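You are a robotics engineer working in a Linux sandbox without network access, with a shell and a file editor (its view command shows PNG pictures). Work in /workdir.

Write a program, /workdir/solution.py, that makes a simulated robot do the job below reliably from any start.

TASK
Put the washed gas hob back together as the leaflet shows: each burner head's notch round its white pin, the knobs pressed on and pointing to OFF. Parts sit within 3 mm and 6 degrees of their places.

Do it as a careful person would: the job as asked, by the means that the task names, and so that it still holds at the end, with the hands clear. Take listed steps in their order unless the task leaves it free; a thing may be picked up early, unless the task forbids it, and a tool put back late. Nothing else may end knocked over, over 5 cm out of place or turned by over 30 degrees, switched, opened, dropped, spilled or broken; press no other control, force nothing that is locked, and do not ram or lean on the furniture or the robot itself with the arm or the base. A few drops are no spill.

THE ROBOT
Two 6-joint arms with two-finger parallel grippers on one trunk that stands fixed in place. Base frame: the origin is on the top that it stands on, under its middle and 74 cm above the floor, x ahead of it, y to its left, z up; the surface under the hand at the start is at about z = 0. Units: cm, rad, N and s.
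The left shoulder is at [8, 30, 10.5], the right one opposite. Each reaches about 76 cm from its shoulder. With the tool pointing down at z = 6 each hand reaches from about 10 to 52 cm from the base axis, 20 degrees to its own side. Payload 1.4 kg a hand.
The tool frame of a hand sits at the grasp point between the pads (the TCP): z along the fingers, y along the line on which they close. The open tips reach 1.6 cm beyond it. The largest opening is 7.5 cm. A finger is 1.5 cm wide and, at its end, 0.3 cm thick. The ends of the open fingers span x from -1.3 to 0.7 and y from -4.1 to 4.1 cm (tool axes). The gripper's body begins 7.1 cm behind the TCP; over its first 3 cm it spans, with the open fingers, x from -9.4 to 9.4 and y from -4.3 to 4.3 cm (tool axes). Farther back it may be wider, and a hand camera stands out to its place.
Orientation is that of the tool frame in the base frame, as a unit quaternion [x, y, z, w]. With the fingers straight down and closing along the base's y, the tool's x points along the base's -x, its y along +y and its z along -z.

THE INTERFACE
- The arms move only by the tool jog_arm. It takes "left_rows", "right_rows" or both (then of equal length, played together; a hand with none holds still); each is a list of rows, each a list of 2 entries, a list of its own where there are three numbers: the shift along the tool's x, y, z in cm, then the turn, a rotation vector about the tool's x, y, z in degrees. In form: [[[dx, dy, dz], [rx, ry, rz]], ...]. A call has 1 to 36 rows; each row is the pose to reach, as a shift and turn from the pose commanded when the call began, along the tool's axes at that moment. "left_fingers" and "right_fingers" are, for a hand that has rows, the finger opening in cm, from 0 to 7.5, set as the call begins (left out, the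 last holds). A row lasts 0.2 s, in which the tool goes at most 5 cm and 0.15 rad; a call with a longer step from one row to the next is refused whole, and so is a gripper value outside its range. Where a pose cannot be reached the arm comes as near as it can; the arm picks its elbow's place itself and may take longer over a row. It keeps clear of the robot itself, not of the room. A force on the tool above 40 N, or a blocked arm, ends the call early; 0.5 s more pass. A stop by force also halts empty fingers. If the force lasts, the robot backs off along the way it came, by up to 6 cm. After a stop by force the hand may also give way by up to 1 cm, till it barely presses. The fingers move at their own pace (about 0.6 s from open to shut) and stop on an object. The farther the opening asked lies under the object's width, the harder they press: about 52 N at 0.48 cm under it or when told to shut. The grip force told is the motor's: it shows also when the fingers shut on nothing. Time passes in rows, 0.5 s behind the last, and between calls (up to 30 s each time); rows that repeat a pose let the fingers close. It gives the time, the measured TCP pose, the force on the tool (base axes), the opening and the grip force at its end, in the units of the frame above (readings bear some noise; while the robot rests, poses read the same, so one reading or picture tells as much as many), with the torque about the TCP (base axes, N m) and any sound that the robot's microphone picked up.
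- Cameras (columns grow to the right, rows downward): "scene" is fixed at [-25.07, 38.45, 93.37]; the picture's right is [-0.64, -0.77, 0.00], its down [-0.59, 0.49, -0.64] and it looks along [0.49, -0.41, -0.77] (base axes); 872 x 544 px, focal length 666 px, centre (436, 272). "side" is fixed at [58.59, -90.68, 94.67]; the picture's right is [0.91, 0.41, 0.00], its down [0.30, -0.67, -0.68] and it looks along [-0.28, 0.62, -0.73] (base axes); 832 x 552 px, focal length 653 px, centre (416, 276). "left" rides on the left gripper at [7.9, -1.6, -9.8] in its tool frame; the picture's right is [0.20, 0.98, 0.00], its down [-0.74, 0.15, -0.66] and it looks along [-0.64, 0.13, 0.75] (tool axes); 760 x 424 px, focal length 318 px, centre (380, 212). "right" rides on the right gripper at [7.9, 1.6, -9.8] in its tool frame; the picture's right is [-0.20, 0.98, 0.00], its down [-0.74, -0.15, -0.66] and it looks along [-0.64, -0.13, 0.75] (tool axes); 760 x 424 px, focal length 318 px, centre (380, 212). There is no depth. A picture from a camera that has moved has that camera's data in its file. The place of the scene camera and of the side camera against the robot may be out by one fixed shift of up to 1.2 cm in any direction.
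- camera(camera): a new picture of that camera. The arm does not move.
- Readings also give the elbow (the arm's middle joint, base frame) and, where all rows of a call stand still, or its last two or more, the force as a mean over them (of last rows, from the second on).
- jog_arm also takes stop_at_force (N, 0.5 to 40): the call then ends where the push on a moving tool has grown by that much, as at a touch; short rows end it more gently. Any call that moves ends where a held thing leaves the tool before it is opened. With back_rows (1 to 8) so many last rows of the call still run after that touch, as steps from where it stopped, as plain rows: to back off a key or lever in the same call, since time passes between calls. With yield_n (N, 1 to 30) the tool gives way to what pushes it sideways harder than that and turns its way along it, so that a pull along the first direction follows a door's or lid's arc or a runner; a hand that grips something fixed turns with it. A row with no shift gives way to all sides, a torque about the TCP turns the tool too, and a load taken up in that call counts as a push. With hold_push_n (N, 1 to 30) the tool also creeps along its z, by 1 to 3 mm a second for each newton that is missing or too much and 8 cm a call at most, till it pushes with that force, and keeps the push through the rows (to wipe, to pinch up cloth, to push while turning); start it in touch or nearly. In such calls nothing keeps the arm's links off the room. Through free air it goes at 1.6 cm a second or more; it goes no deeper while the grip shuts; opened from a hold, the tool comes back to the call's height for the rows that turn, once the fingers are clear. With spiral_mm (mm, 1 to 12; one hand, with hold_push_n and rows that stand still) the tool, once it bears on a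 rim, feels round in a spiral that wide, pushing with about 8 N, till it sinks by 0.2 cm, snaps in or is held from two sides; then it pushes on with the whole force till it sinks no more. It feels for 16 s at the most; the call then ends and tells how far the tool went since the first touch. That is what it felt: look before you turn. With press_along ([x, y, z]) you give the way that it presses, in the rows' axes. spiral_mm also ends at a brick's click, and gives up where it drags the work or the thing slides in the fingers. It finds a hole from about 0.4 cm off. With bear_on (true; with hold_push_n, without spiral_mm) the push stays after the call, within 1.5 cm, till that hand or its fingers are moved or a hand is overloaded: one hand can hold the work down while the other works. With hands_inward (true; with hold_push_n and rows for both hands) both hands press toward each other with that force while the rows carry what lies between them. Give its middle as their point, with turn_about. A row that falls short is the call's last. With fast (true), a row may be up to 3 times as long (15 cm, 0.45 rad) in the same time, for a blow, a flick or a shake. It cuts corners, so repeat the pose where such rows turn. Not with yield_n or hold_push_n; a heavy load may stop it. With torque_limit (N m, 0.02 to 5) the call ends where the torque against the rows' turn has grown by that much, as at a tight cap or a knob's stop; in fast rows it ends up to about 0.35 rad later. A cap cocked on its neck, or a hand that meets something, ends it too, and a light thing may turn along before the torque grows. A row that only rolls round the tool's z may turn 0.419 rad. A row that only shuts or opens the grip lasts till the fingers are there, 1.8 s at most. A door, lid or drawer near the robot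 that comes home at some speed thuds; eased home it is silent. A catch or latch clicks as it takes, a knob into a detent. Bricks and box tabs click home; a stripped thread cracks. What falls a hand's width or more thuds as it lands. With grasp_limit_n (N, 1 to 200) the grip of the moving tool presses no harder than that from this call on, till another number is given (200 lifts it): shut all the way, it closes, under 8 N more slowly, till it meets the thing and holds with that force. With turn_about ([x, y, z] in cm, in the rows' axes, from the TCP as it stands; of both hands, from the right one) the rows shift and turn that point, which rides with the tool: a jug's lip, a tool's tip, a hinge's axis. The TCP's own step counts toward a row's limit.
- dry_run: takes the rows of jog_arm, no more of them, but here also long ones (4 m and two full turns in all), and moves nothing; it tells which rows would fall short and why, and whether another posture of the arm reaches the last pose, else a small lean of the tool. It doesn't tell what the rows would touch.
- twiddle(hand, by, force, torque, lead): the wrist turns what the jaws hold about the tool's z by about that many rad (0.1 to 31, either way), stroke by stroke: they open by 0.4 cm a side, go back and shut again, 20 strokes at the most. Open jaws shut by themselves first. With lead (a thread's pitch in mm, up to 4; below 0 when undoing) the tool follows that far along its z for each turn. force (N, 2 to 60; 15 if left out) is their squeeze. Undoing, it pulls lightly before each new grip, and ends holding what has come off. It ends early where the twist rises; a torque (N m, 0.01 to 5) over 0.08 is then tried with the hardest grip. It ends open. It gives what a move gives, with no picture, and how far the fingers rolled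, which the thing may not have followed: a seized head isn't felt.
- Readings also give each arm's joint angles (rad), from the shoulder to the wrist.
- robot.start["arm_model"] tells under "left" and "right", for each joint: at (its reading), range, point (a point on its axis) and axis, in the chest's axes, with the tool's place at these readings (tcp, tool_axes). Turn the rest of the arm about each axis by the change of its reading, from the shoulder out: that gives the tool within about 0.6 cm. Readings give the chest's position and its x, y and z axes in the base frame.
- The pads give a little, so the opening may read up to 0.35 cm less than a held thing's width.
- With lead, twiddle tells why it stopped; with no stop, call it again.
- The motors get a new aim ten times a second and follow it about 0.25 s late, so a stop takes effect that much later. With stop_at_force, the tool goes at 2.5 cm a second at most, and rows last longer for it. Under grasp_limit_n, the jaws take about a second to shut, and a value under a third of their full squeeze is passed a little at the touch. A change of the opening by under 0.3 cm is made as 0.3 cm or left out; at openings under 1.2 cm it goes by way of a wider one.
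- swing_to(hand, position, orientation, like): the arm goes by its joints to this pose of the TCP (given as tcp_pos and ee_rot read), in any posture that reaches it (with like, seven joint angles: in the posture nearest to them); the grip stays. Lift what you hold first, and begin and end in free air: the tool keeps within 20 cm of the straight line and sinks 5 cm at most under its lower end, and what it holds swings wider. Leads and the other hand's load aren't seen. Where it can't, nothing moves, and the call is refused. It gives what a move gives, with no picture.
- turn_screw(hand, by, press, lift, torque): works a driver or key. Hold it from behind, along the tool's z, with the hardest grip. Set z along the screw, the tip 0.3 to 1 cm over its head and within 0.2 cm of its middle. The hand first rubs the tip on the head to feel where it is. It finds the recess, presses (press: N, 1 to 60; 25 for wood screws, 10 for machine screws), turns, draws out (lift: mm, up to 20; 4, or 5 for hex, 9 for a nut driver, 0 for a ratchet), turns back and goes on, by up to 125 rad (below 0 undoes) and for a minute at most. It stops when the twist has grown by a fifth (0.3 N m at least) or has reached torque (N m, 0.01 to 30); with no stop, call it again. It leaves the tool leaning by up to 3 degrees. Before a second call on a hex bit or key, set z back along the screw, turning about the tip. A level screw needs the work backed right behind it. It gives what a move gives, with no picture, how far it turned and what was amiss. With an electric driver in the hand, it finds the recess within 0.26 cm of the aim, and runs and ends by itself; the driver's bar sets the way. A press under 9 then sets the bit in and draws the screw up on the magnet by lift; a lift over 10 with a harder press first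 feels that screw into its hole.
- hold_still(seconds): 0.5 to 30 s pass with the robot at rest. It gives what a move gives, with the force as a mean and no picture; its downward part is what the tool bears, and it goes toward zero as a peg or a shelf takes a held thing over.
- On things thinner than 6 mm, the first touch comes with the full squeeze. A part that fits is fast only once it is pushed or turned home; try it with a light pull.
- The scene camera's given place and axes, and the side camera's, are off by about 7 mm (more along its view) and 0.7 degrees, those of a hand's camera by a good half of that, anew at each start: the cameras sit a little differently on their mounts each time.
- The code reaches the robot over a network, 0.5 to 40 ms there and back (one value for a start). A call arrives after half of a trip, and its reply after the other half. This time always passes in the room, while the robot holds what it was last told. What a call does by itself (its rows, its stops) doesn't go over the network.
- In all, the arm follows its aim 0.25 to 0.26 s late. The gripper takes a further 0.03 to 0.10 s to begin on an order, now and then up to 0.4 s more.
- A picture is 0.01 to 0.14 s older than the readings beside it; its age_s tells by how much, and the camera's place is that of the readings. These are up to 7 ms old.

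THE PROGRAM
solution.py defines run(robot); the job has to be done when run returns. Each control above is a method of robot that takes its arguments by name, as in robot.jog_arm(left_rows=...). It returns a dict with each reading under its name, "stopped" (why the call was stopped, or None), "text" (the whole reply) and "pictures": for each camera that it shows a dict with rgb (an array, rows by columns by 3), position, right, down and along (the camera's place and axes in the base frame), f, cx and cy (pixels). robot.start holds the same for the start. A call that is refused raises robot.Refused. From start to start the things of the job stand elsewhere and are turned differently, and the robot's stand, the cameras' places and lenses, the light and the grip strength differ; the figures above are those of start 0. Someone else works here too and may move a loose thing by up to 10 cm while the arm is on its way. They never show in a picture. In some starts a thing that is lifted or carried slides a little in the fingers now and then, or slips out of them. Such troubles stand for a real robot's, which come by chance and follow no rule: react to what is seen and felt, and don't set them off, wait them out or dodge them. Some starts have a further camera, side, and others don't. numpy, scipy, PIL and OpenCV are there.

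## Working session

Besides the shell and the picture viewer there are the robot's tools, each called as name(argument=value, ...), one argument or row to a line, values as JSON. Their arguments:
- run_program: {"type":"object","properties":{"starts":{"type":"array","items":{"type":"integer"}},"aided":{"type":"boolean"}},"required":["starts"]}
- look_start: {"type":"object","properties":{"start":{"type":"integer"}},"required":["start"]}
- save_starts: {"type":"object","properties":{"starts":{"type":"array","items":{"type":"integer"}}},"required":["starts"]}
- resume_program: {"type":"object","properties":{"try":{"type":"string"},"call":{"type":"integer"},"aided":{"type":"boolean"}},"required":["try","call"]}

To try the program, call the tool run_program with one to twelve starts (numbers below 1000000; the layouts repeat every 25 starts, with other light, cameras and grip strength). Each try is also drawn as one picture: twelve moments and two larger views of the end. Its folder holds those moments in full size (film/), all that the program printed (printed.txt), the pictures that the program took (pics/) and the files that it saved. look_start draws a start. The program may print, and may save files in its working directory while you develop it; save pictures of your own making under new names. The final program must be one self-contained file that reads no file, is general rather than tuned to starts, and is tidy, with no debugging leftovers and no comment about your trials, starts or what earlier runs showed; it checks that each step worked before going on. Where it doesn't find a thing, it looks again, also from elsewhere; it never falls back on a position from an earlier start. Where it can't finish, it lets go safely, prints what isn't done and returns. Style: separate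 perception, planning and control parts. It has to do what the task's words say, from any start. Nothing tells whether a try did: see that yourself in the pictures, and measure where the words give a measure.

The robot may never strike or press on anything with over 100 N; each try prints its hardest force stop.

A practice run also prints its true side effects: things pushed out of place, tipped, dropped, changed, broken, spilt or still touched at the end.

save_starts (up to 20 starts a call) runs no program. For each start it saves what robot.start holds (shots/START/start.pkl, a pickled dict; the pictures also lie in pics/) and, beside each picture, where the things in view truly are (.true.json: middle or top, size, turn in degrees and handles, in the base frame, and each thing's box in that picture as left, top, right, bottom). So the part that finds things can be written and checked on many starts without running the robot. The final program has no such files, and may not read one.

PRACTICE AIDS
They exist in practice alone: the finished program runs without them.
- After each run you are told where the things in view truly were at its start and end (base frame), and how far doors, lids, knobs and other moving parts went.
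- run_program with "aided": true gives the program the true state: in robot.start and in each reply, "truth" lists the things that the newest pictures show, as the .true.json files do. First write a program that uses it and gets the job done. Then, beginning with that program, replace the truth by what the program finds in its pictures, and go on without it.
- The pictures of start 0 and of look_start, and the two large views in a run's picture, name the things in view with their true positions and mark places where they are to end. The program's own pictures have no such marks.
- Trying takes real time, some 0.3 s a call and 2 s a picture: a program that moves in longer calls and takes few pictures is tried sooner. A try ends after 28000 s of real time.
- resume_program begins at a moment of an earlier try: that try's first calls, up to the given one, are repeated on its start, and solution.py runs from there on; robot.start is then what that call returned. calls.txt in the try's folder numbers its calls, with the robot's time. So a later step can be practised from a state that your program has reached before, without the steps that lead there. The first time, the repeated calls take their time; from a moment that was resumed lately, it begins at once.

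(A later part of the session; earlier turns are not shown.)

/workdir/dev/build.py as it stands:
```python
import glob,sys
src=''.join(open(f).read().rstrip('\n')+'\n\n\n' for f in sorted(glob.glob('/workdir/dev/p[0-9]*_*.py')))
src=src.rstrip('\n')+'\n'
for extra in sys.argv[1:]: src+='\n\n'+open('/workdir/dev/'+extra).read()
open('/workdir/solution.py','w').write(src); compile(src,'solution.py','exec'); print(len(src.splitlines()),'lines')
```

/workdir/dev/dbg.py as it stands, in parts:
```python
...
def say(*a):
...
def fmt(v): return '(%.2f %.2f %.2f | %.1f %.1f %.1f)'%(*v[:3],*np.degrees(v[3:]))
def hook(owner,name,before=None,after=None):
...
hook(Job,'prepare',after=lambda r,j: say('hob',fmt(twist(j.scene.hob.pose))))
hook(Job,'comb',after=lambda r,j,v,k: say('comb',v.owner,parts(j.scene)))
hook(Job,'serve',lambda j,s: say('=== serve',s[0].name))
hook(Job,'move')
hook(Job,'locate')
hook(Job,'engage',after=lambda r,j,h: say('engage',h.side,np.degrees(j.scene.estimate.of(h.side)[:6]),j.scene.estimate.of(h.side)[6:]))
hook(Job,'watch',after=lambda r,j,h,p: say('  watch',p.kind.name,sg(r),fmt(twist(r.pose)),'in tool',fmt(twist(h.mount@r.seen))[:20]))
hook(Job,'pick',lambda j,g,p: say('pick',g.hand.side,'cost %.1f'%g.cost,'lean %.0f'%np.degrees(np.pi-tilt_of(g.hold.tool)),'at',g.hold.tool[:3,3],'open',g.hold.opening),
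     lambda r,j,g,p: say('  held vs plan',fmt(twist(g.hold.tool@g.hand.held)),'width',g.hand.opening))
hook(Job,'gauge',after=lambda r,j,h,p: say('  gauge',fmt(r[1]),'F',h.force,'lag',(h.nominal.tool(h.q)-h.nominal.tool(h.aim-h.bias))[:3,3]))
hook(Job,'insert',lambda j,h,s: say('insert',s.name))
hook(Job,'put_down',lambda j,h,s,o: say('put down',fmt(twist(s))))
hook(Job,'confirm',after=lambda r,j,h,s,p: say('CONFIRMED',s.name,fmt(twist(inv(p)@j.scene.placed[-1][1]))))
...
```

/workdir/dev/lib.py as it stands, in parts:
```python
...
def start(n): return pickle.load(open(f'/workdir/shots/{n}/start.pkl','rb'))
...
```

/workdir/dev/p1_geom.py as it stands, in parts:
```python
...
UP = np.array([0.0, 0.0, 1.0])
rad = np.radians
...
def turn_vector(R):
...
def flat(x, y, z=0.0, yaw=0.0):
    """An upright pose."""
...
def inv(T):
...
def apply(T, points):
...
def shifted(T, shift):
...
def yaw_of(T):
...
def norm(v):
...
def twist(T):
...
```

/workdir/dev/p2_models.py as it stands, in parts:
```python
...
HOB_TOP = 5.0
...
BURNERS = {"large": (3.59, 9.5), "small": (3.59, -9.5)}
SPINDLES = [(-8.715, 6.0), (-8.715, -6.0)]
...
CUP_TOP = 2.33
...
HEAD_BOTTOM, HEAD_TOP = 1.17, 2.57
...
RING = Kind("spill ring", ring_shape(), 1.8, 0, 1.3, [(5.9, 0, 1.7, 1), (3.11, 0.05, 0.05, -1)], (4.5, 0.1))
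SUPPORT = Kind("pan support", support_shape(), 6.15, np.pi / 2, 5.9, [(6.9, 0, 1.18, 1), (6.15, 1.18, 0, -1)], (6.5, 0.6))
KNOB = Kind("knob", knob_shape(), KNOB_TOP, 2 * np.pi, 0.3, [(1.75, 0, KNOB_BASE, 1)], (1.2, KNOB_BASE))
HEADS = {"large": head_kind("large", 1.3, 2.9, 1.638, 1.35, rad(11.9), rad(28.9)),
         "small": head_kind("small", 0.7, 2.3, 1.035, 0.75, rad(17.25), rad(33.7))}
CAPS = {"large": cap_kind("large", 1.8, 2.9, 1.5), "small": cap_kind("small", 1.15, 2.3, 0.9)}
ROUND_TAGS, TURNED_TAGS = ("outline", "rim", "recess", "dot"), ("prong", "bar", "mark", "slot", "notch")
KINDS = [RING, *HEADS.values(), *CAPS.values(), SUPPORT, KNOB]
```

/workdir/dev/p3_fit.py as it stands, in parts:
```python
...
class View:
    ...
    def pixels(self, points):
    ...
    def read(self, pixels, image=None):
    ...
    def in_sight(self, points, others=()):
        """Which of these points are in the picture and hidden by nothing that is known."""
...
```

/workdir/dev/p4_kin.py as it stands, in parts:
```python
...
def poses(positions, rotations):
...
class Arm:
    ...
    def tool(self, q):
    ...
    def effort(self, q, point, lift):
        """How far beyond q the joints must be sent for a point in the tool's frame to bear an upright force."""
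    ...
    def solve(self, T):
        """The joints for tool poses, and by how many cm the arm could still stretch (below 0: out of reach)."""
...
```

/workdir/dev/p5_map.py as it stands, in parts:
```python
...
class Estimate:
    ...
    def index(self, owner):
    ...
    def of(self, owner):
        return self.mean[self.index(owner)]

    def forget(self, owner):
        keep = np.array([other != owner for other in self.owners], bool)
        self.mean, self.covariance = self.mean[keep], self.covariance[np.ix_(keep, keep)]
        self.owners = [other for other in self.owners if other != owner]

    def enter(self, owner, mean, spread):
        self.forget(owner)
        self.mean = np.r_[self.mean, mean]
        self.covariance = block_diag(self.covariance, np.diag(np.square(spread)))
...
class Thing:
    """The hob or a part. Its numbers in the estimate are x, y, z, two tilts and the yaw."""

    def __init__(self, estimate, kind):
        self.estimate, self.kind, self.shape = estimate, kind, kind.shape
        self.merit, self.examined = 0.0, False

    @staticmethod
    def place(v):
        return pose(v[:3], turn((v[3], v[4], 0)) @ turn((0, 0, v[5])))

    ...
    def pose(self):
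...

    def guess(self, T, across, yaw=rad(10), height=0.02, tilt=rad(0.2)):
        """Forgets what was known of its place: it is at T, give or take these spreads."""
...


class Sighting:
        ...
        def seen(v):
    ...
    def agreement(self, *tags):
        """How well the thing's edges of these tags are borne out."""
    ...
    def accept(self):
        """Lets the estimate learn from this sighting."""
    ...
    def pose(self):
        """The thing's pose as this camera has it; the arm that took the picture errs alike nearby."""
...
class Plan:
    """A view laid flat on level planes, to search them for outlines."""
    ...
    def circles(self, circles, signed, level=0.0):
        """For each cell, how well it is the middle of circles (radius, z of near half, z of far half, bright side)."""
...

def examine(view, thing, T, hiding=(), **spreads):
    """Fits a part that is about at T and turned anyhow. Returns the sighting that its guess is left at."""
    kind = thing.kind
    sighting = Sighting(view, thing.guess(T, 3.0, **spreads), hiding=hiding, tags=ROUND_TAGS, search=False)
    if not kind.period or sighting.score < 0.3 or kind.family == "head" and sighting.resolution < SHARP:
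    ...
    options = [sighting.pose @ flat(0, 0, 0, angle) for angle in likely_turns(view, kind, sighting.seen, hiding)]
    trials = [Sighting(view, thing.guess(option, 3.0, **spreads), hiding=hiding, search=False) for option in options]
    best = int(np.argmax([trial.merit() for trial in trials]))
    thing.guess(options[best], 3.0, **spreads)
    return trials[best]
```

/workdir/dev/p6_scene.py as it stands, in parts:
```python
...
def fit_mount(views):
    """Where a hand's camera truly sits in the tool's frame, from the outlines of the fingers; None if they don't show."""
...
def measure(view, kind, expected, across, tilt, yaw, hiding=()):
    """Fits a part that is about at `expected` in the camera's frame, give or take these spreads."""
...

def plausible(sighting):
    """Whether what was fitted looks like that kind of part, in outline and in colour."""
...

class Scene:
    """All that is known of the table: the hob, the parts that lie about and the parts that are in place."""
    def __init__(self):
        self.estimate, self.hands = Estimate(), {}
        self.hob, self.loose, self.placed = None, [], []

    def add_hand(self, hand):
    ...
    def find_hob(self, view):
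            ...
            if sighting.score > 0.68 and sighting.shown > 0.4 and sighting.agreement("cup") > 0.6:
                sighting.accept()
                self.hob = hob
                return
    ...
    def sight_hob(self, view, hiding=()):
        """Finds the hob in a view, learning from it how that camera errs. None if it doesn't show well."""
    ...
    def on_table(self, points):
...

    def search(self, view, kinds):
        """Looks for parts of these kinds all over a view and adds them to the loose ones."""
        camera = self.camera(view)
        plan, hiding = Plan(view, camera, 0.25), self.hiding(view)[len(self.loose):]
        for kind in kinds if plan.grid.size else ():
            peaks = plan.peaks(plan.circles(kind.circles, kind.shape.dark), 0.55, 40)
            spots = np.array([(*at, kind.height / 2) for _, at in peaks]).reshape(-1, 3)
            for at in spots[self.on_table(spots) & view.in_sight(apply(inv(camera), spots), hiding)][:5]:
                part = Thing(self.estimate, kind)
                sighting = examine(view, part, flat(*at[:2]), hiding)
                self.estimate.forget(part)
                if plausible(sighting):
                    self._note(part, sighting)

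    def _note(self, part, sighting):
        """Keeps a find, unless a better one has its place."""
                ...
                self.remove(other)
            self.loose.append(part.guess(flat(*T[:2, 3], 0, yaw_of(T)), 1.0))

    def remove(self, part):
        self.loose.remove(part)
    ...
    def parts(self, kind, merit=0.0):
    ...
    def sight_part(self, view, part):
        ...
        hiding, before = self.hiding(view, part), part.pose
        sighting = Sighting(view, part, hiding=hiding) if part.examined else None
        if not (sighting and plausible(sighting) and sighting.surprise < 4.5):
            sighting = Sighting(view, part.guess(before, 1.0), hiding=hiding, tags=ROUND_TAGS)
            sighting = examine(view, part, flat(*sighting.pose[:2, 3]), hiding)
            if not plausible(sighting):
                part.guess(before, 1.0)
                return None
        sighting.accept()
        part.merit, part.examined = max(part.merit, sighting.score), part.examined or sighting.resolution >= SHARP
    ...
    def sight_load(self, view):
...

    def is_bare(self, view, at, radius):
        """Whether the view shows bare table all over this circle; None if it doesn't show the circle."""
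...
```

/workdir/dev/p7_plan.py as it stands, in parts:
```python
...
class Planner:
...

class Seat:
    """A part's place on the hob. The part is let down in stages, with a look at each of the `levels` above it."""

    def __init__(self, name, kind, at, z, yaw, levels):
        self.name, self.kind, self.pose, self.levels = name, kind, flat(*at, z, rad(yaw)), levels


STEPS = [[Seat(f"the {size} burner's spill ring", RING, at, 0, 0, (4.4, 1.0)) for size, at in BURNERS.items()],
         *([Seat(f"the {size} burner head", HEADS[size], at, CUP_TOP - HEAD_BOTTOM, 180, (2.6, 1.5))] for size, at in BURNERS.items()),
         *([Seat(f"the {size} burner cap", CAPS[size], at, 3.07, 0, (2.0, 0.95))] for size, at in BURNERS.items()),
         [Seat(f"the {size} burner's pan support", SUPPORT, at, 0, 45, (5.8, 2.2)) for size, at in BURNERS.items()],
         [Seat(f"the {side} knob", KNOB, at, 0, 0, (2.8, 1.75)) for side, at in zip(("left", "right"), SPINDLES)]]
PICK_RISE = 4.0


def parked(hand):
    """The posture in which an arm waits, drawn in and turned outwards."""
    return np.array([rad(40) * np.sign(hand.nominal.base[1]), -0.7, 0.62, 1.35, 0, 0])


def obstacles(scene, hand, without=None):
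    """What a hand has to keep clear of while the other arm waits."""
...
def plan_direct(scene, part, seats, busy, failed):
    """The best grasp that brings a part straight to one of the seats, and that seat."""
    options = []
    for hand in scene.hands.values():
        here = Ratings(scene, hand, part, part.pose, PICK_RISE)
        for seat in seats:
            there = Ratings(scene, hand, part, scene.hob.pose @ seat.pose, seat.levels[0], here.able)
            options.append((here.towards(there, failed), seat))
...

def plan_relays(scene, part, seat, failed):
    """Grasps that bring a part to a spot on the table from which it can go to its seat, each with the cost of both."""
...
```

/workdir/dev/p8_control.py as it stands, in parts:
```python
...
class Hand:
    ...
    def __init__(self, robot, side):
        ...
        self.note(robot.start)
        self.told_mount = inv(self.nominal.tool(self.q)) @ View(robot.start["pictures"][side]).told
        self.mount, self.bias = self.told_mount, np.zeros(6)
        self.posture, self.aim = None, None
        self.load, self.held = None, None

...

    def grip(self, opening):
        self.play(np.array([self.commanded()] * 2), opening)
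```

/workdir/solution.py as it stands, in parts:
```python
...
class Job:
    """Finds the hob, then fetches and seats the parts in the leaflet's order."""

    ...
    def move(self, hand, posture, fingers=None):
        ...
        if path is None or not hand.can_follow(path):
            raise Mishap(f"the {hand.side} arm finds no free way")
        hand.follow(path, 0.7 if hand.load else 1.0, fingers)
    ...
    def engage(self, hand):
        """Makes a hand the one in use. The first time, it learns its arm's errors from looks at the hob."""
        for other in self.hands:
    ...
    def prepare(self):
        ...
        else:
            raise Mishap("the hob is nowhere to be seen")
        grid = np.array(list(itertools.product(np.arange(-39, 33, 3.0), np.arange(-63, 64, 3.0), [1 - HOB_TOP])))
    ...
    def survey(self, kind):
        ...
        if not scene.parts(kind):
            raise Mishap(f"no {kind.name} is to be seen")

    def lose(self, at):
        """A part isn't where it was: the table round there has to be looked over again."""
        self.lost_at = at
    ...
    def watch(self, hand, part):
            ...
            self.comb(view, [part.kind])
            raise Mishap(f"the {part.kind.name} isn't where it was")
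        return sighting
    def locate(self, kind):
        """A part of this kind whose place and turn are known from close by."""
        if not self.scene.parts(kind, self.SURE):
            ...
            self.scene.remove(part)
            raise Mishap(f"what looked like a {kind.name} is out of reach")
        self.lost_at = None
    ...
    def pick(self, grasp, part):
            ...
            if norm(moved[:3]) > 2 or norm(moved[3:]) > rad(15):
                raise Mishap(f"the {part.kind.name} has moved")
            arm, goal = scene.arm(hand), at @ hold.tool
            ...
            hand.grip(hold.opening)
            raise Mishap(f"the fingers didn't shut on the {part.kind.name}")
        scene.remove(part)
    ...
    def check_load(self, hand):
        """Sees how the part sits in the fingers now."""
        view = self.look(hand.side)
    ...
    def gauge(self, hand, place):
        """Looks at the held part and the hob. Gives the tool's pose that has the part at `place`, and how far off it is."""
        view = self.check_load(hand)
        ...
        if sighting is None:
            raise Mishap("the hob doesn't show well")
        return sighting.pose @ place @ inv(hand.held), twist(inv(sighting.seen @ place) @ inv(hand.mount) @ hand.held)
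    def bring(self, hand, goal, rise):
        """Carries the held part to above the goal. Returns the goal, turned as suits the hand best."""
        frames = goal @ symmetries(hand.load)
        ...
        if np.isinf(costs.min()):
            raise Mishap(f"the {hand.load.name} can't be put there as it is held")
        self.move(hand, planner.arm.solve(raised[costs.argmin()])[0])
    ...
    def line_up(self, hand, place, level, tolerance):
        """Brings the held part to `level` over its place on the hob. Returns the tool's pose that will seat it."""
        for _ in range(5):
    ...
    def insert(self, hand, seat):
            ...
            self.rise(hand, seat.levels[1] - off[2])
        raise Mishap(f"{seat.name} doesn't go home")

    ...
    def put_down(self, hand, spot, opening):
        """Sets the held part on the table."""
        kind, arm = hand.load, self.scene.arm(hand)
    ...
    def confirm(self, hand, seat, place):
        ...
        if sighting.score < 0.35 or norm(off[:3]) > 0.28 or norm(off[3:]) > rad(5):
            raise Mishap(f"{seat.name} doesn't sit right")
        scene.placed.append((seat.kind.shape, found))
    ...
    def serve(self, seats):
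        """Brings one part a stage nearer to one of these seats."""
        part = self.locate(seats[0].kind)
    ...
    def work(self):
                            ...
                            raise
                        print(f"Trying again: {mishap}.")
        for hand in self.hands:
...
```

```bash
cd /workdir/dev
python3 - <<'E'
def sub(f,a,b,n=1):
    s=open(f).read(); assert s.count(a)>=1,(f,a); open(f,'w').write(s.replace(a,b) if n==0 else s.replace(a,b,n))
f='p5_map.py'
sub(f,'''    """The hob or a part. Its numbers in the estimate are x, y, z, two tilts and the yaw."""

    def __init__(self, estimate, kind):
        self.estimate, self.kind, self.shape = estimate, kind, kind.shape
''','''    """The hob or a part. Its numbers in the estimate are x, y, z, two tilts and the yaw.

    A part that has gone `astray` may lie at any height and askew; any other lies flat on the table.
    """

    def __init__(self, estimate, kind, astray=False):
        self.estimate, self.kind, self.shape, self.astray = estimate, kind, kind.shape, astray
''')
sub(f,'''        return self


class Sighting:''','''        return self

    def near(self, T, across):
        """A part lies about at T."""
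        if self.astray:
            return self.guess(T, across, height=across, tilt=rad(12))
        return self.guess(flat(*T[:2, 3], 0, yaw_of(T)), across)


class Sighting:''')
sub(f,'def examine(view, thing, T, hiding=(), **spreads):','def examine(view, thing, T, hiding):')
sub(f,'thing.guess(T, 3.0, **spreads)','thing.near(T, 3.0)')
sub(f,'thing.guess(option, 3.0, **spreads)','thing.near(option, 3.0)')
sub(f,'thing.guess(options[best], 3.0, **spreads)','thing.near(options[best], 3.0)')
f='p6_scene.py'
s=open(f).read()
a=s.index('def plausible'); b=s.index('class Scene')
s=s[:a]+'''def plausible(sighting, least=0.66):
    """Whether what was fitted looks like that kind of part, in outline and in colour."""
    kind, tone = sighting.thing.kind, sighting.tone()
    low, high = {"head": (0.42, 1.5), "ring": (0, 0.8)}.get(kind.family, (0, 0.55))
    return (sighting.score > least and sighting.shown > 0.4 and low < tone.mean() < high
            and tone.max() < 1.4 * tone.min() and (kind is not KNOB or sighting.agreement("mark") > 0.3))


'''+s[b:]
a=s.index('    def search('); b=s.index('    def _note(')
s=s[:a]+'''    def search(self, view, kinds):
        """Looks for parts of these kinds all over the table in a view, and adds them to the loose ones."""
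        camera = self.camera(view)
        plan, hiding = Plan(view, camera, 0.25), self.hiding(view)[len(self.loose):]
        for kind in kinds if plan.grid.size else ():
            peaks = plan.peaks(plan.circles(kind.circles, kind.shape.dark), 0.55, 40)
            spots = np.array([(*at, kind.height / 2) for _, at in peaks]).reshape(-1, 3)
            for at in spots[self.on_table(spots) & view.in_sight(apply(inv(camera), spots), hiding)][:5]:
                part = Thing(self.estimate, kind)
                sighting = examine(view, part, flat(*at[:2]), hiding)
                self.estimate.forget(part)
                if plausible(sighting):
                    self._note(part, sighting)

'''+s[b:]
s=s.replace('self.loose.append(part.guess(flat(*T[:2, 3], 0, yaw_of(T)), 1.0))','self.loose.append(part.near(T, 1.0))')
s=s.replace('''    def remove(self, part):''','''    def add(self, kind, T, astray=False):
        """Notes a part that the robot itself has left at T."""
        part = Thing(self.estimate, kind, astray).near(T, 1.0)
        part.merit = 1.0 + astray
        self.loose.append(part)
        return part

    def remove(self, part):''')
a=s.index('        sighting = Sighting(view, part, hiding=hiding) if part.examined'); b=s.index('        sighting.accept()\n        part.merit')
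s=s[:a]+'''        sighting = Sighting(view, part, hiding=hiding) if part.examined else None
        if not (sighting and sighting.score > 0.55 and sighting.shown > 0.3 and sighting.surprise < 4.5):
            sighting = Sighting(view, part.near(before, 1.0), hiding=hiding, tags=ROUND_TAGS)
            sighting = examine(view, part, sighting.pose, hiding)
            if not plausible(sighting, 0.6):
                part.near(before, 1.0)
                return None
'''+s[b:]
s=s.replace('''        self.hob, self.loose, self.placed = None, [], []''','''        self.hob, self.loose, self.placed, self.views = None, [], [], []''')
a=s.index('    def is_bare(')
s=s[:a]+'''    def is_bare(self, at, radius):
        """Whether one of the views of the table shows it bare all over this circle."""
        grid = np.stack(np.meshgrid(*[np.arange(-radius, radius, 0.4)] * 2, [0.0]), -1)[:, :, 0]
        within = norm(grid) < radius
        for view in self.views:
            points = apply(inv(self.camera(view)), grid + (*at[:2], 0))
            if view.in_sight(points[within]).mean() > 0.97 and view.f / points[..., 2].max() > 3:
                colours = np.log(view.read(view.pixels(points), view.rgb) + 30)
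                detail = cv2.GaussianBlur(colours, (0, 0), 0.8) - cv2.GaussianBlur(colours, (0, 0), 3)
                if np.abs(detail[within]).max() < 0.1 and np.ptp(np.median(colours[within], axis=0)) < 0.35:
                    return True
        return False
'''
open(f,'w').write(s)

f='p7_plan.py'
s=open(f).read()
a=s.index('\n\n\n\nclass Seat'); b=s.index('PICK_RISE = 4.0')
s=s[:a]+'''


class Seat:
    """A part's place on the hob."""

    # For each family: the height it is carried to, the one it is lined up at, and the one under which it is in.
    LEVELS = {"ring": (4.4, 1.0, 0.25), "head": (2.8, 1.5, 0.3), "cap": (2.4, 0.95, 0.38), "support": (6.3, 2.2, 0.5),
              "knob": (3.0, 1.75, 0.7)}

    def __init__(self, name, kind, at, z=0.0, yaw=0.0):
        self.name, self.kind, self.pose = name, kind, flat(*at, z, rad(yaw))
        self.high, self.low, self.entered = self.LEVELS[kind.family]


STEPS = [[Seat(f"the {size} burner's spill ring", RING, at) for size, at in BURNERS.items()],
         *([Seat(f"the {size} burner head", HEADS[size], at, CUP_TOP - HEAD_BOTTOM, 180)] for size, at in BURNERS.items()),
         *([Seat(f"the {size} burner cap", CAPS[size], at, 3.07)] for size, at in BURNERS.items()),
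         [Seat(f"the {size} burner's pan support", SUPPORT, at, yaw=45) for size, at in BURNERS.items()],
         [Seat(f"the {side} knob", KNOB, at) for side, at in zip(("left", "right"), SPINDLES)]]
'''+s[b:]
s=s.replace('seat.levels[0]','seat.high')
a=s.index('def plan_relays'); b=s.index('        options = []\n        for yaw in np.arange(0, kind.period')
s=s[:a]+'''def free_spots(scene, kind, hands, near, without=None):
    """Bare spots on the table that these hands reach at ease, the best first."""
    spots = np.array(list(itertools.product(np.arange(14, 50, 3.0), np.arange(-60, 61, 3.0), [0.5])))
    room = np.min([shape.distance(T, spots) for shape, T in obstacles(scene, hands[0], without)], axis=0) - kind.radius
    strain = np.mean([np.square((norm(spots - hand.nominal.base) - 31) / 7) for hand in hands], axis=0)
    rank = np.where(room > 2.5, strain + 6 / np.maximum(room, 1) + norm(spots - near) / 30, np.inf)
    while np.isfinite(rank.min()):
        spot, bare = spots[rank.argmin()], scene.is_bare(spots[rank.argmin()], kind.radius + 1.5)
        rank[norm(spots - spot) < (7 if bare else 1)] = np.inf
        if bare:
            yield spot


def plan_relays(scene, part, seat, failed):
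    """Grasps that bring a part to a spot on the table from which it can go to its seat, each with the cost of both."""
    kind, hands = part.kind, list(scene.hands.values())
    takes = [Ratings(scene, hand, part, part.pose, PICK_RISE) for hand in hands]
    sets = [Ratings(scene, hand, part, scene.hob.pose @ seat.pose, seat.high) for hand in hands]
    first, last = (min(ratings, key=lambda each: each.costs.min()) for ratings in (takes, sets))
    for spot in itertools.islice(free_spots(scene, kind, [first.hand, last.hand], part.pose[:3, 3], part), 8):
'''+s[b:]
open(f,'w').write(s)
E
cat > p9_job.py <<'E'
# ======================================================================================
# The job
# ======================================================================================


class Job:
    """Finds the hob, then fetches and seats the parts in the leaflet's order."""

    SETBACKS = 12
    SURE = 0.66

    def __init__(self, robot):
        self.robot, self.scene = robot, Scene()
        for side in ("left", "right"):
            self.scene.add_hand(Hand(robot, side))
        self.hands = list(self.scene.hands.values())
        self.fixed = [name for name in robot.start["pictures"] if name not in self.scene.hands]
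        self.open_seats = [seat for step in STEPS for seat in step]
        self.busy, self.acquainted, self.failed = None, [], []
        self.ground, self.covered, self.lost_at = None, None, None

    # ---- Looking and moving

    def look(self, name):
        hand = self.scene.hands.get(name)
        return self.scene.view(name, hand.picture() if hand else self.robot.camera(camera=name)["pictures"][name])

    def reach(self, hand, posture, fingers=None):
        """Takes an arm to a posture, round all that is in the way. False if there is no such way."""
        planner = planner_for(self.scene, hand, max(hand.opening, fingers or 0))
        path = planner.path(hand.commanded(), posture)
        if path is None or not hand.can_follow(path):
            return False
        hand.bias = np.zeros(6)
        hand.follow(path, 0.65 if hand.load else 0.92, fingers)
        return True

    def move(self, hand, posture, fingers=None):
        if not self.reach(hand, posture, fingers):
            raise Mishap(f"the {hand.side} arm finds no free way")

    def rise(self, hand, height):
        """Lifts the tool straight up, by less if the arm doesn't reach so high."""
        arm = self.scene.arm(hand)
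        for share in (1, 0.7, 0.4):
            goal = shifted(arm.tool(hand.q), share * height * UP)
            q, stretch = arm.solve(goal)
            if stretch > 0.1 and arm.room(q) > 0:
                return hand.follow(hand.line(arm, [goal], 1.5), 0.35)

    def park(self, hand):
        if norm(hand.q - parked(hand)) > 0.1:
            self.move(hand, parked(hand))

    def engage(self, hand):
        """Makes a hand the one in use. The first time, it learns its arm's errors from looks at the hob."""
        for other in self.hands:
            if other is not hand:
                self.park(other)
        self.busy = hand
        if hand not in self.acquainted:
            self.acquainted.append(hand)
            postures, cameras = outlooks(self.scene, hand)
            corners = [(x, y, 0) for x in np.linspace(-11, 11, 4) for y in np.linspace(-17, 17, 5)]
            worth = prospect(cameras, apply(self.scene.hob.pose, corners)).mean(1)
            for roll in (-0.8, 0.8, 0):
                if self.reach(hand, postures[np.argmax(worth - 0.3 * np.abs(postures[:, 5] - roll))], 7.5):
                    self.scene.sight_hob(self.look(hand.side))

    # ---- Finding things

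    def prepare(self):
        """Draws the arms in, finds how the hands' cameras sit, and finds the hob and the parts."""
        for hand in self.hands:
            hand.follow([np.r_[hand.q[0], parked(hand)[1:]]])
            views = []
            for opening in (3.0, 7.5):
                hand.grip(opening)
                views.append(self.look(hand.side))
            mount = fit_mount(views)
            hand.mount = hand.mount if mount is None else mount
        for azimuth in (0, 40, -40):
            for hand in self.hands if azimuth else ():
                hand.follow([np.r_[rad(azimuth), parked(hand)[1:]]])
            for name in self.fixed + list(self.scene.hands):
                if not self.scene.hob:
                    self.scene.find_hob(self.look(name))
            if self.scene.hob:
                break
        else:
            raise Mishap("the hob is nowhere to be seen")
        grid = np.array(list(itertools.product(np.arange(-39, 33, 3.0), np.arange(-63, 64, 3.0), [1 - HOB_TOP])))
        self.ground = apply(self.scene.hob.pose, grid)
        self.ground = self.ground[self.scene.on_table(self.ground)]
        self.covered = np.zeros(len(self.ground))
        self.overview()
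        self.survey(self.missing, 8)

    def wanted(self):
        return [kind for kind in KINDS if any(seat.kind is kind for seat in self.open_seats)]

    def missing(self):
        """The kinds of which fewer parts have been found than are still needed."""
        return [kind for kind in KINDS
                if len(self.scene.parts(kind, self.SURE)) < sum(seat.kind is kind for seat in self.open_seats)]

    def comb(self, view):
        """Searches a view for the parts that are missing, and notes how much of the table it shows."""
        scene = self.scene
        scene.sight_hob(view)
        scene.search(view, self.missing())
        scene.views.append(view)
        points = apply(inv(scene.camera(view)), self.ground)
        shown = view.in_sight(points, scene.hiding(view)) * np.minimum(1, view.f / norm(points) / 10.5)
        self.covered = np.maximum(self.covered, shown)

    def overview(self):
        for hand in self.hands:
            self.park(hand)
        for name in self.fixed:
            self.comb(self.look(name))

    def survey(self, needed, looks):
        """Looks over the table with the hands' cameras for as long as `needed`, first where least has been seen."""
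        if not needed():
            return
        near, spread = (self.scene.hob.pose[:3, 3], 50) if self.lost_at is None else (self.lost_at, 16)
        weights = 0.03 + np.exp(-np.square(norm(self.ground - near) / spread))
        options = {hand: outlooks(self.scene, hand) for hand in self.hands}
        worth = {hand: prospect(cameras, self.ground) for hand, (_, cameras) in options.items()}
        for _ in range(looks):
            gains = {hand: np.maximum(worth[hand] - self.covered, 0) @ weights * (1.5 if hand is self.busy else 1)
                     for hand in self.hands}
            hand = max(gains, key=lambda each: gains[each].max())
            postures, best = options[hand][0], gains[hand].argmax()
            worth[hand][norm(postures - postures[best]) < 0.5] = 0
            self.engage(hand)
            if self.reach(hand, postures[best], 7.5):
                self.comb(self.look(hand.side))
            if not needed():
                return

    def lose(self, at):
        """A part isn't where it was: the table round there has to be looked over again."""
        self.lost_at = at
        self.covered[norm(self.ground - at) < 25] = 0

    def watch(self, hand, part):
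        """Takes a close look at a part."""
        view = self.look(hand.side)
        sighting = self.scene.sight_part(view, part)
        if sighting is None:
            self.lose(part.pose[:3, 3])
            self.scene.remove(part)
            self.comb(view)
            raise Mishap(f"the {part.kind.name} isn't where it was")
        return sighting

    def locate(self, kind):
        """A part of this kind whose place and turn are known from close by."""
        scene = self.scene
        if self.lost_at is not None:
            self.survey(lambda: kind in self.missing(), 5)
            self.lost_at = None
        if not scene.parts(kind, self.SURE):
            self.covered[:] = 0
            self.overview()
            self.survey(lambda: not scene.parts(kind, self.SURE), 10)
        if not scene.parts(kind):
            raise Mishap(f"no {kind.name} is to be seen")
        part = scene.parts(kind)[0]
        for hand, posture in () if part.examined else close_looks(scene, part, self.busy)[:40:8]:
            self.engage(hand)
            if self.reach(hand, posture, 7.5):
                self.watch(hand, part)
            if part.examined:
                break
        if not part.examined:
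            scene.remove(part)
            raise Mishap(f"what looked like a {kind.name} is out of reach")
        return part

    # ---- Handling parts

    def pick(self, grasp, part):
        """Takes up a part, looking before each move."""
        scene, hand, hold = self.scene, grasp.hand, grasp.hold
        self.engage(hand)
        self.failed.append((hand, grasp.origin @ hold.tool))
        self.move(hand, scene.arm(hand).solve(shifted(grasp.origin @ hold.tool, PICK_RISE * UP))[0], hold.opening)
        for level in (1.8 if hold.opening - hold.width < 1.5 else 0, 0, 0, 0):
            at = like(part.kind, self.watch(hand, part).pose, grasp.origin)
            moved = twist(inv(grasp.origin) @ at)
            if norm(moved[:3]) > 2 or norm(moved[3:]) > rad(15):
                self.failed.pop()
                raise Mishap(f"the {part.kind.name} has moved")
            arm, goal = scene.arm(hand), at @ hold.tool
            off = (arm.tool(hand.q) - goal)[:3, 3]
            if norm(off) < 0.2:
                break
            hand.glide(arm, shifted(goal, max(off[2], level) * UP), shifted(goal, level * UP))
        hand.grip(0)
        if abs(hand.opening - hold.width + 0.1) > min(0.5, hold.width * 0.7):
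            hand.grip(hold.opening)
            raise Mishap(f"the fingers didn't shut on the {part.kind.name}")
        scene.remove(part)
        hand.load, hand.held, hand.hold = part.kind, inv(arm.tool(hand.q)) @ at, hold
        self.rise(hand, PICK_RISE)
        self.check_load(hand)

    def check_load(self, hand):
        """Sees how the part sits in the fingers now."""
        view = self.look(hand.side)
        held = self.scene.sight_load(view) if hand.is_holding() else None
        if held is None:
            raise Mishap(f"the {hand.load.name} isn't seen in the fingers")
        hand.held = held
        return view

    def gauge(self, hand, place):
        """Looks at the held part and the hob. Gives the tool's pose that has the part at `place`, and how far off it is."""
        view = self.check_load(hand)
        sighting = self.scene.sight_hob(view)
        if sighting is None:
            raise Mishap("the hob doesn't show well")
        return sighting.pose @ place @ inv(hand.held), twist(inv(sighting.seen @ place) @ inv(hand.mount) @ hand.held)

    def bring(self, hand, goal, rise):
        """Carries the held part to above the goal. Returns the goal, turned as suits the hand best."""
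        frames = goal @ symmetries(hand.load)
        tools = frames @ inv(hand.held)
        raised = poses(tools[:, :3, 3] + rise * UP, tools[:, :3, :3])
        planner = Planner(self.scene.arm(hand), obstacles(self.scene, hand), hand.opening + 1)
        costs = planner.rate(tools, -0.2) + planner.rate(raised, -0.2)
        for i in np.argsort(costs)[:9]:
            if np.isfinite(costs[i]) and self.reach(hand, planner.arm.solve(raised[i])[0]):
                return frames[i]
        raise Mishap(f"the {hand.load.name} can't be put there as it is held")

    def line_up(self, hand, place, level):
        """Brings the held part to `level` over its place on the hob. Returns the tool's pose that will seat it."""
        for count in range(5):
            goal, off = self.gauge(hand, place)
            if norm(off[:2]) < 0.08 + 0.03 * count and off[2] < level + 0.4 and norm(off[3:]) < rad(2):
                break
            hand.glide(self.scene.arm(hand), shifted(goal, max(off[2], level) * UP), shifted(goal, level * UP))
        return goal

    def insert(self, hand, seat):
        """Lets the held part down into its seat and sees that it went in. If not, it circles as it goes down again."""
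        scene = self.scene
        place = inv(scene.hob.pose) @ self.bring(hand, scene.hob.pose @ seat.pose, seat.high)
        for radius in (0, 0.12, 0.2, 0.3):
            goal = self.line_up(hand, place, seat.low)
            circle = [shifted(goal, (radius * np.cos(a), radius * np.sin(a), -0.3)) for a in np.arange(0, 12, 0.8)]
            goals = [shifted(goal, seat.low * UP), *(circle if radius else ()), shifted(goal, -0.15 * UP)]
            hand.shake(hand.line(scene.arm(hand), goals, 0.2), push=seat.kind.weight + 1)
            off = self.gauge(hand, place)[1]
            if off[2] < seat.entered:
                return place
            self.rise(hand, seat.low - off[2])
        raise Mishap(f"{seat.name} doesn't go in")

    def press_home(self, hand, seat, place):
        """Presses a knob on, harder each time, till it is down on the hob and stays there under a light pull."""
        for force in (8, 12, 16, 22, 28):
            hand.press(force)
            if self.gauge(hand, place)[1][2] < 0.15:
                hand.press(-3)
                if self.gauge(hand, place)[1][2] < 0.15:
                    return
        raise Mishap(f"{seat.name} doesn't go home")

    def release(self, hand):
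        """Lets go of a part that rests on something, and rises clear of it."""
        kind, hand.load, hand.bias = hand.load, None, np.zeros(6)
        hand.shake(hand.q[None])
        hand.grip(hand.hold.opening)
        self.rise(hand, PICK_RISE)
        return kind

    def put_down(self, hand, spot):
        """Sets the held part on the table."""
        spot = self.bring(hand, spot, PICK_RISE)
        self.check_load(hand)
        goal = shifted(spot, -0.3 * UP) @ inv(hand.held)
        hand.shake(hand.line(self.scene.arm(hand), [goal], 0.35), push=hand.load.weight + 1)
        self.scene.add(self.release(hand), spot)

    def inspect(self, hand, seat, place):
        """Where on the hob the part lies that is to be at `place`; None if this look doesn't tell."""
        scene, view = self.scene, self.look(hand.side)
        hob = scene.sight_hob(view, [(seat.kind.shape, inv(scene.camera(view)) @ scene.hob.pose @ place)])
        if hob is None:
            return None
        sighting = measure(view, seat.kind, hob.seen @ place, 0.3, rad(4), rad(5), scene.hiding(view))
        return inv(hob.seen) @ sighting.seen if sighting.score > 0.4 else None

    def confirm(self, hand, seat, place):
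        """Sees whether the part that was let go sits right. If it doesn't, it counts as loose again."""
        scene = self.scene
        found = self.inspect(hand, seat, place)
        if found is None or not seat.fits(inv(place) @ found):
            part = scene.add(seat.kind, scene.hob.pose @ (place if found is None else found), astray=True)
            posture = next((posture for each, posture in close_looks(scene, part, hand) if each is hand), None)
            if posture is not None and self.reach(hand, posture, 7.5):
                scene.remove(part)
                found = self.inspect(hand, seat, place)
                part = scene.add(seat.kind, scene.hob.pose @ (place if found is None else found), astray=True)
            if found is None or not seat.fits(inv(place) @ found):
                raise Mishap(f"{seat.name} doesn't sit right")
            scene.remove(part)
        scene.placed.append((seat.kind.shape, found))
        self.open_seats.remove(seat)
        self.failed.clear()

    def serve(self, seats):
        """Brings one part a stage nearer to one of these seats."""
        part = self.locate(seats[0].kind)
        grasp, seat = plan_direct(self.scene, part, seats, self.busy, self.failed)
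        for relay, cost in plan_relays(self.scene, part, seat, self.failed) if grasp.cost > 9 else ():
            if cost + 3 < grasp.cost:
                self.pick(relay, part)
                return self.put_down(relay.hand, relay.goal)
        if np.isinf(grasp.cost):
            part.examined = False
            raise Mishap(f"there is no way to bring the {part.kind.name} to its place")
        self.pick(grasp, part)
        place = self.insert(grasp.hand, seat)
        if seat.kind is KNOB:
            self.press_home(grasp.hand, seat, place)
        self.release(grasp.hand)
        self.confirm(grasp.hand, seat, place)

    # ---- When things go wrong

    def recover(self, hand):
        """Lifts the hand clear. What it still holds is laid on the table, and what it has dropped is looked for."""
        arm = self.scene.arm(hand)
        if hand.load and not hand.is_holding():
            self.lose((arm.tool(hand.q) @ hand.held)[:3, 3] * (1, 1, 0))
            hand.load = None
            self.look(hand.side)
        if arm.tool(hand.q)[2, 3] < 14:
            self.rise(hand, 6 if hand.load else PICK_RISE)
        if hand.load:
            here = arm.tool(hand.q) @ hand.held
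            for spot in itertools.islice(free_spots(self.scene, hand.load, [hand], here[:3, 3]), 1):
                self.put_down(hand, flat(*spot[:2], 0, yaw_of(here)))

    def work(self):
        self.prepare()
        for step in STEPS:
            setbacks = 0
            while seats := [seat for seat in step if seat in self.open_seats]:
                try:
                    if setbacks and self.busy:
                        self.recover(self.busy)
                    self.serve(seats)
                except Mishap as mishap:
                    setbacks += 1
                    if setbacks > self.SETBACKS:
                        raise
                    print(f"Trying again: {mishap}.")
        for hand in self.hands:
            self.park(hand)


def run(robot):
    job = Job(robot)
    job.work()
E
python3 - <<'E'
def sub(f,a,b,n=1):
    s=open(f).read(); assert s.count(a)>=1,(f,a); open(f,'w').write(s.replace(a,b) if n==0 else s.replace(a,b,n))
sub('p8_control.py','self.load, self.held = None, None','self.load, self.held, self.hold = None, None, None')
sub('p8_control.py','''    def grip(self''','''    def is_holding(self):
        return self.opening > 0.4 * self.hold.width

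    def grip(self''')
sub('p7_plan.py','''self.LEVELS[kind.family]
''','''self.LEVELS[kind.family]

    @staticmethod
    def fits(off):
        """Whether a part that is off its place by this pose sits right."""
        return norm(off[:2, 3]) < 0.24 and abs(off[2, 3]) < 0.2 and norm(turn_vector(off)) < rad(4.5)
''')
sub('p9_job.py','''            setbacks = 0
            while''','''            setbacks, troubled = 0, False
            while''')
sub('p9_job.py','''                    if setbacks and self.busy:
                        self.recover(self.busy)
''','''                    if troubled and self.busy:
                        self.recover(self.busy)
                    troubled = False
''')
sub('p9_job.py','''                    setbacks += 1
''','''                    setbacks, troubled = setbacks + 1, True
''')
sub('dbg.py',"lambda r,j,v,k: say('comb'","lambda r,j,v: say('comb'")
sub('dbg.py',"""'F',h.force,'lag',(h.nominal.tool(h.q)-h.nominal.tool(h.aim-h.bias))[:3,3]))""","""'lag',(h.nominal.tool(h.q)-h.nominal.tool(h.posture))[:3,3],'w',h.opening))""")
sub('dbg.py',"lambda j,h,s,o: say('put down'","lambda j,h,s: say('put down'")
sub('dbg.py',"hook(Job,'move')","""hook(Job,'move')
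hook(Job,'reach',after=lambda r,j,h,p,*a: r or say('NO PATH',h.side,h.posture,p))
hook(Job,'recover',lambda j,h: say('RECOVER',h.side,h.load and h.load.name,'w',h.opening,'at',j.scene.arm(h).tool(h.q)[:3,3]))
hook(Hand,'press',lambda h,f: say('  press',f,np.round(h.nominal.effort(h.q,h.held[:3,3],-f),2)))
hook(Job,'inspect',after=lambda r,j,h,s,p: say('  inspect',r is not None and fmt(twist(inv(p)@r))))""")
E
cat > only.py <<'E'
STEPS[:] = STEPS[-1:]
E
python3 build.py dbg.py only.py
```

```text
2137 lines
```

run_program(
  starts=[0,3],
  aided=true,
)

```text
start 0: the program ran to its end; ended at 387 s after 206 calls; force stops 0; side effects: hob knob1 is still touched; picture: runs/015_start0/film.png
truly, at the start (base frame, cm): spill ring middle [34.0, 8.6, 0.9], turned -135.0 degrees; large burner head middle [21.4, -14.4, 1.3], turned 97.0 degrees; large burner cap middle [20.4, -22.9, 0.8], turned 177.0 degrees; pan support middle [56.7, 24.8, 3.1], turned 157.0 degrees; spill ring middle [37.2, -48.7, 0.9], turned -81.0 degrees; small burner head middle [18.8, -31.1, 1.3], turned -55.0 degrees; small burner cap middle [19.1, 19.8, 0.8], turned -8.0 degrees; pan support middle [15.1, -63.2, 3.1], turned 94.0 degrees; hob knob middle [48.7, 4.4, 1.5], turned 179.0 degrees; hob knob middle [14.9, -38.9, 1.5], turned 134.0 degrees; new spray plate middle [39.5, 50.5, 0.8], turned -90.0 degrees; hob leaflet middle [63.8, -23.9, 13.3], turned -92.0 degrees; limescaled spray plate middle [28.5, 50.5, 0.8], turned -90.0 degrees; clamping knob middle [18.5, 51.5, 0.9], turned -90.0 degrees; spray head leaflet middle [56.4, 65.5, 13.3], turned -90.0 degrees
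truly, at the end (base frame, cm): spill ring middle [34.0, 8.6, 0.9], turned -135.0 degrees; large burner head middle [21.4, -14.4, 1.3], turned 97.0 degrees; large burner cap middle [20.4, -22.9, 0.8], turned 177.0 degrees; pan support middle [56.7, 24.8, 3.1], turned 157.0 degrees; spill ring middle [37.2, -48.7, 0.9], turned -81.0 degrees; small burner head middle [18.8, -31.1, 1.3], turned -55.0 degrees; small burner cap middle [19.1, 19.8, 0.8], turned -8.0 degrees; pan support middle [15.1, -63.2, 3.1], turned 94.0 degrees; hob knob middle [48.7, 4.4, 1.5], turned 179.0 degrees; hob knob middle [29.6, -15.0, 18.0], turned -93.0 degrees; clamping knob middle [18.5, 51.5, 0.9], turned -90.0 degrees; limescaled spray plate middle [28.5, 50.5, 0.8], turned -90.0 degrees; new spray plate middle [39.5, 50.5, 0.8], turned -90.0 degrees; hob leaflet middle [63.8, -23.9, 13.3], turned -92.0 degrees; spray guard middle [18.5, 79.0, 1.3], turned -90.0 degrees
Trying again: the right knob doesn't go home.
Trying again: the right knob doesn't go home.
Trying again: the right knob doesn't go home.
Trying again: the right knob doesn't go home.
Trying again: the left knob doesn't go home.
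Trying again: the knob can't be put there as it is held.
Trying again: the knob can't be put there as it is held.
Trying again: the knob can't be put there as it is held.
Trying again: the knob can't be put there as it is held.
Trying again: the knob can't be put there as it is held.
Trying again: the knob can't be put there as it is held.
Trying again: the knob can't be put there as it is held.
EXC =f(*a,**k)
           ~^^^^^^^^
  File "solution.py", line 1979, in put_down
    spot = self.bring(hand, spot, PICK_RISE)
  File "solution.py", line 1933, in bring
    raise Mishap(f"the {hand.load.name} can't be put there as it is held")
<run_path>.Mishap: the knob can't be put there as it is held

start 3: the program ran to its end; ended at 235 s after 132 calls; force stops 0; side effects: hob knob0 is still touched; picture: runs/015_start3/film.png
truly, at the start (base frame, cm): spill ring middle [51.7, 9.1, 0.9], turned -101.0 degrees; large burner head middle [43.6, 25.1, 1.3], turned -151.0 degrees; large burner cap middle [22.8, -67.1, 0.8], turned 10.0 degrees; pan support middle [28.1, 26.6, 3.1], turned 139.0 degrees; spill ring middle [31.5, -49.4, 0.9], turned -130.0 degrees; small burner head middle [17.3, -30.4, 1.3], turned -39.0 degrees; small burner cap middle [31.2, 1.9, 0.8], turned 103.0 degrees; pan support middle [50.3, -68.1, 3.1], turned -4.0 degrees; hob knob middle [21.0, -6.1, 1.5], turned -75.0 degrees; hob knob middle [7.3, -43.4, 1.5], turned -10.0 degrees; new spray plate middle [39.5, 50.5, 0.8], turned -90.0 degrees; hob leaflet middle [63.5, -25.2, 13.3], turned -89.0 degrees; limescaled spray plate middle [28.5, 50.5, 0.8], turned -90.0 degrees; clamping knob middle [18.5, 51.5, 0.9], turned -90.0 degrees; spray head leaflet middle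 [56.4, 65.5, 13.3], turned -90.0 degrees
truly, at the end (base frame, cm): spill ring middle [51.7, 9.1, 0.9], turned -101.0 degrees; large burner head middle [43.6, 25.1, 1.3], turned -151.0 degrees; large burner cap middle [22.8, -67.1, 0.8], turned 10.0 degrees; pan support middle [28.1, 26.6, 3.1], turned 139.0 degrees; spill ring middle [31.5, -49.4, 0.9], turned -130.0 degrees; small burner head middle [17.3, -30.4, 1.3], turned -39.0 degrees; small burner cap middle [31.2, 1.9, 0.8], turned 103.0 degrees; pan support middle [50.3, -68.1, 3.1], turned -4.0 degrees; hob knob middle [29.5, -15.2, 18.1], turned -90.0 degrees; hob knob middle [7.3, -43.4, 1.5], turned -10.0 degrees; clamping knob middle [18.5, 51.5, 0.9], turned -90.0 degrees; limescaled spray plate middle [28.5, 50.5, 0.8], turned -90.0 degrees; new spray plate middle [39.5, 50.5, 0.8], turned -90.0 degrees; hob leaflet middle [63.5, -25.2, 13.3], turned -89.0 degrees
Trying again: the right knob doesn't go home.
Trying again: the right knob doesn't go home.
Trying again: the left knob doesn't go home.
Trying again: the knob can't be put there as it is held.
Trying again: the knob can't be put there as it is held.
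Trying again: the knob can't be put there as it is held.
Trying again: the knob can't be put there as it is held.
Trying again: the knob can't be put there as it is held.
Trying again: the knob can't be put there as it is held.
Trying again: the knob can't be put there as it is held.
Trying again: the knob can't be put there as it is held.
Trying again: the knob can't be put there as it is held.
EXC =f(*a,**k)
           ~^^^^^^^^
  File "solution.py", line 1979, in put_down
    spot = self.bring(hand, spot, PICK_RISE)
  File "solution.py", line 1933, in bring
    raise Mishap(f"the {hand.load.name} can't be put there as it is held")
<run_path>.Mishap: the knob can't be put there as it is held
```

```bash
cd /workdir/runs; ls -ld --time-style=full-iso 015*; cat > /workdir/dev/tr <<'E'
#!/bin/bash
# tr RUN [pattern-to-keep] [from] [count]
grep -v "measure\|hob sc\|engage" /workdir/runs/$1*/trace.txt | grep -E "${2:-.}" | tail -n +${3:-1} | head -n ${4:-60} | cut -c1-${W:-150}
E
chmod +x /workdir/dev/tr; /workdir/dev/tr 015_start0 . 1 50
```

```text
drwxr-xr-x 4 agent agent 4096 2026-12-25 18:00:50.063042113 +0000 015_start0
drwxr-xr-x 4 agent agent 4096 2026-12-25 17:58:24.399036789 +0000 015_start3
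[16 c18 p6 t17] comb scene kkn(49,4)0.82 kkn(64,-47)0.55
[20 c19 p7 t17] comb side kkn(49,4)0.82 kkn(64,-47)0.55 kkn(15,-39)0.84
[20 c19 p7 t17] hob (38.79 -21.06 5.00 | -0.1 0.0 0.3)
[20 c19 p7 t17] === serve the left knob
[30 c31 p11 t32]   watch knob sc 0.90 n 77 sur 0.6 (15.52 -39.05 0.03 | 0.0 -0.1 -135.4) in tool (2.03 1.68 8.87 | 16
[30 c31 p11 t32] pick right cost 4.6 lean 0 at [0.06 0.03 1.67] open 5.2
[33 c34 p12 t36]   watch knob sc 0.89 n 74 sur 1.0 (15.61 -39.13 0.03 | -0.1 -0.1 -135.3) in tool (-0.04 -0.02 5.83 | 
[37 c36 p13 t43]   watch knob sc 0.82 n 73 sur 0.5 (15.61 -39.07 0.02 | -0.0 -0.0 -135.4) in tool (0.27 -0.09 1.68 | -
[39 c38 p14 t46]   watch knob sc 0.83 n 73 sur 0.8 (15.67 -39.03 -0.00 | -0.0 0.0 -135.3) in tool (0.23 -0.05 1.69 | 4
[44 c41 p15 t50]   held vs plan (-0.16 -0.09 0.06 | 0.2 -1.0 0.2) width 3.28
[44 c41 p15 t50] insert the right knob
[50 c44 p16 t56]   gauge (-0.50 -0.16 3.01 | -0.1 0.4 -0.7) lag [-0.48 -0.13  0.  ] w 3.28
[55 c46 p17 t61]   gauge (-0.04 0.04 1.83 | 0.1 0.1 0.3) lag [-0.06 -0.02  0.07] w 3.26
[62 c48 p18 t66]   gauge (-0.05 -0.04 0.39 | -0.1 -0.1 -0.1) lag [-0.01 -0.02  0.5 ] w 3.26
[62 c48 p18 t66]   press 8 [-0.    0.02  0.02 -0.05  0.01 -0.  ]
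[69 c50 p19 t72]   gauge (-0.04 -0.05 0.40 | -0.1 -0.1 -0.1) lag [-0.02 -0.03  0.5 ] w 3.26
[69 c50 p19 t72]   press 12 [-0.    0.03  0.03 -0.08  0.01 -0.  ]
[75 c52 p20 t77]   gauge (-0.03 -0.05 0.39 | -0.1 -0.2 -0.1) lag [-0.01 -0.03  0.51] w 3.26
[75 c52 p20 t77]   press 16 [-0.    0.04  0.04 -0.1   0.02 -0.  ]
[81 c52 p20 t82] SOUND heard: snap
[82 c54 p21 t82]   gauge (-0.04 -0.01 0.28 | 0.2 -0.4 0.0) lag [-0.01 -0.01  0.39] w 3.26
[82 c54 p21 t82]   press 22 [-0.    0.06  0.05 -0.14  0.02 -0.  ]
[91 c56 p22 t88]   gauge (-0.04 -0.01 0.28 | 0.2 -0.4 -0.2) lag [-0.01  0.01  0.39] w 3.25
[91 c56 p22 t88]   press 28 [-0.    0.08  0.06 -0.18  0.03 -0.01]
[97 c58 p23 t93]   gauge (-0.04 -0.01 0.26 | 0.0 -0.2 -0.2) lag [-0.03 -0.01  0.41] w 3.23
[97 c58 p23 t93] MISHAP in serve the right knob doesn't go home
[97 c58 p23 t93] RECOVER right knob w 3.23 at [ 30.59 -27.06   6.83]
[99 c58 p23 t95] SOUND heard: pop
[99 c59 p23 t95] put down (26.00 -54.00 0.00 | 0.0 0.0 0.2)
[115 c66 p24 t110] === serve the left knob
[117 c69 p25 t112]   watch knob sc 0.88 n 75 sur 1.0 (25.91 -54.03 0.09 | -0.1 -0.1 1.6) in tool (3.03 -0.08 8.22 | -
[117 c69 p25 t112] pick right cost 0.4 lean 10 at [0.02 0.   3.07] open 3.1
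[119 c72 p26 t114]   watch knob sc 0.89 n 76 sur 1.5 (26.02 -53.94 0.11 | -0.1 -0.2 1.6) in tool (1.00 0.02 7.05 | 0.
[123 c74 p27 t120]   watch knob sc 0.81 n 71 sur 1.2 (25.91 -54.01 0.10 | -0.2 -0.0 1.4) in tool (0.50 -0.07 2.95 | 0
[126 c77 p28 t123]   held vs plan (0.01 -0.03 0.11 | -0.7 -0.3 0.4) width 1.11
[126 c77 p28 t123] insert the right knob
[130 c80 p29 t126]   gauge (-0.06 -0.09 3.30 | 0.5 0.9 0.9) lag [-0.03 -0.05  0.26] w 1.11
[135 c82 p30 t131]   gauge (0.01 0.03 1.84 | 0.0 0.1 0.0) lag [ 0.   -0.02  0.09] w 1.11
[140 c84 p31 t137]   gauge (-0.02 -0.01 0.36 | 0.1 -0.2 -0.0) lag [-0.02 -0.03  0.5 ] w 1.11
[140 c84 p31 t137]   press 8 [-0.    0.02  0.02 -0.01 -0.01 -0.  ]
[147 c86 p32 t142]   gauge (-0.02 0.00 0.36 | 0.2 -0.0 -0.1) lag [-0.03 -0.01  0.49] w 1.11
[147 c86 p32 t142]   press 12 [-0.    0.03  0.03 -0.02 -0.01 -0.  ]
[152 c88 p33 t148]   gauge (-0.02 0.00 0.36 | 0.1 -0.1 -0.2) lag [-0.03 -0.01  0.5 ] w 1.11
[152 c88 p33 t148]   press 16 [-0.    0.04  0.05 -0.03 -0.01 -0.  ]
[157 c88 p33 t153] SOUND heard: snap
[158 c90 p34 t153]   gauge (-0.04 0.02 0.25 | 0.2 0.0 -0.1) lag [-0.04  0.02  0.37] w 1.11
[158 c90 p34 t153]   press 22 [-0.    0.06  0.06 -0.04 -0.02 -0.  ]
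[164 c92 p35 t158]   gauge (-0.05 0.02 0.25 | 0.1 -0.1 0.0) lag [-0.06  0.05  0.37] w 1.11
[164 c92 p35 t158]   press 28 [-0.    0.08  0.08 -0.05 -0.03 -0.  ]
[171 c94 p36 t163]   gauge (-0.04 0.02 0.24 | 0.2 -0.0 0.3) lag [-0.06  0.05  0.37] w 1.11
```

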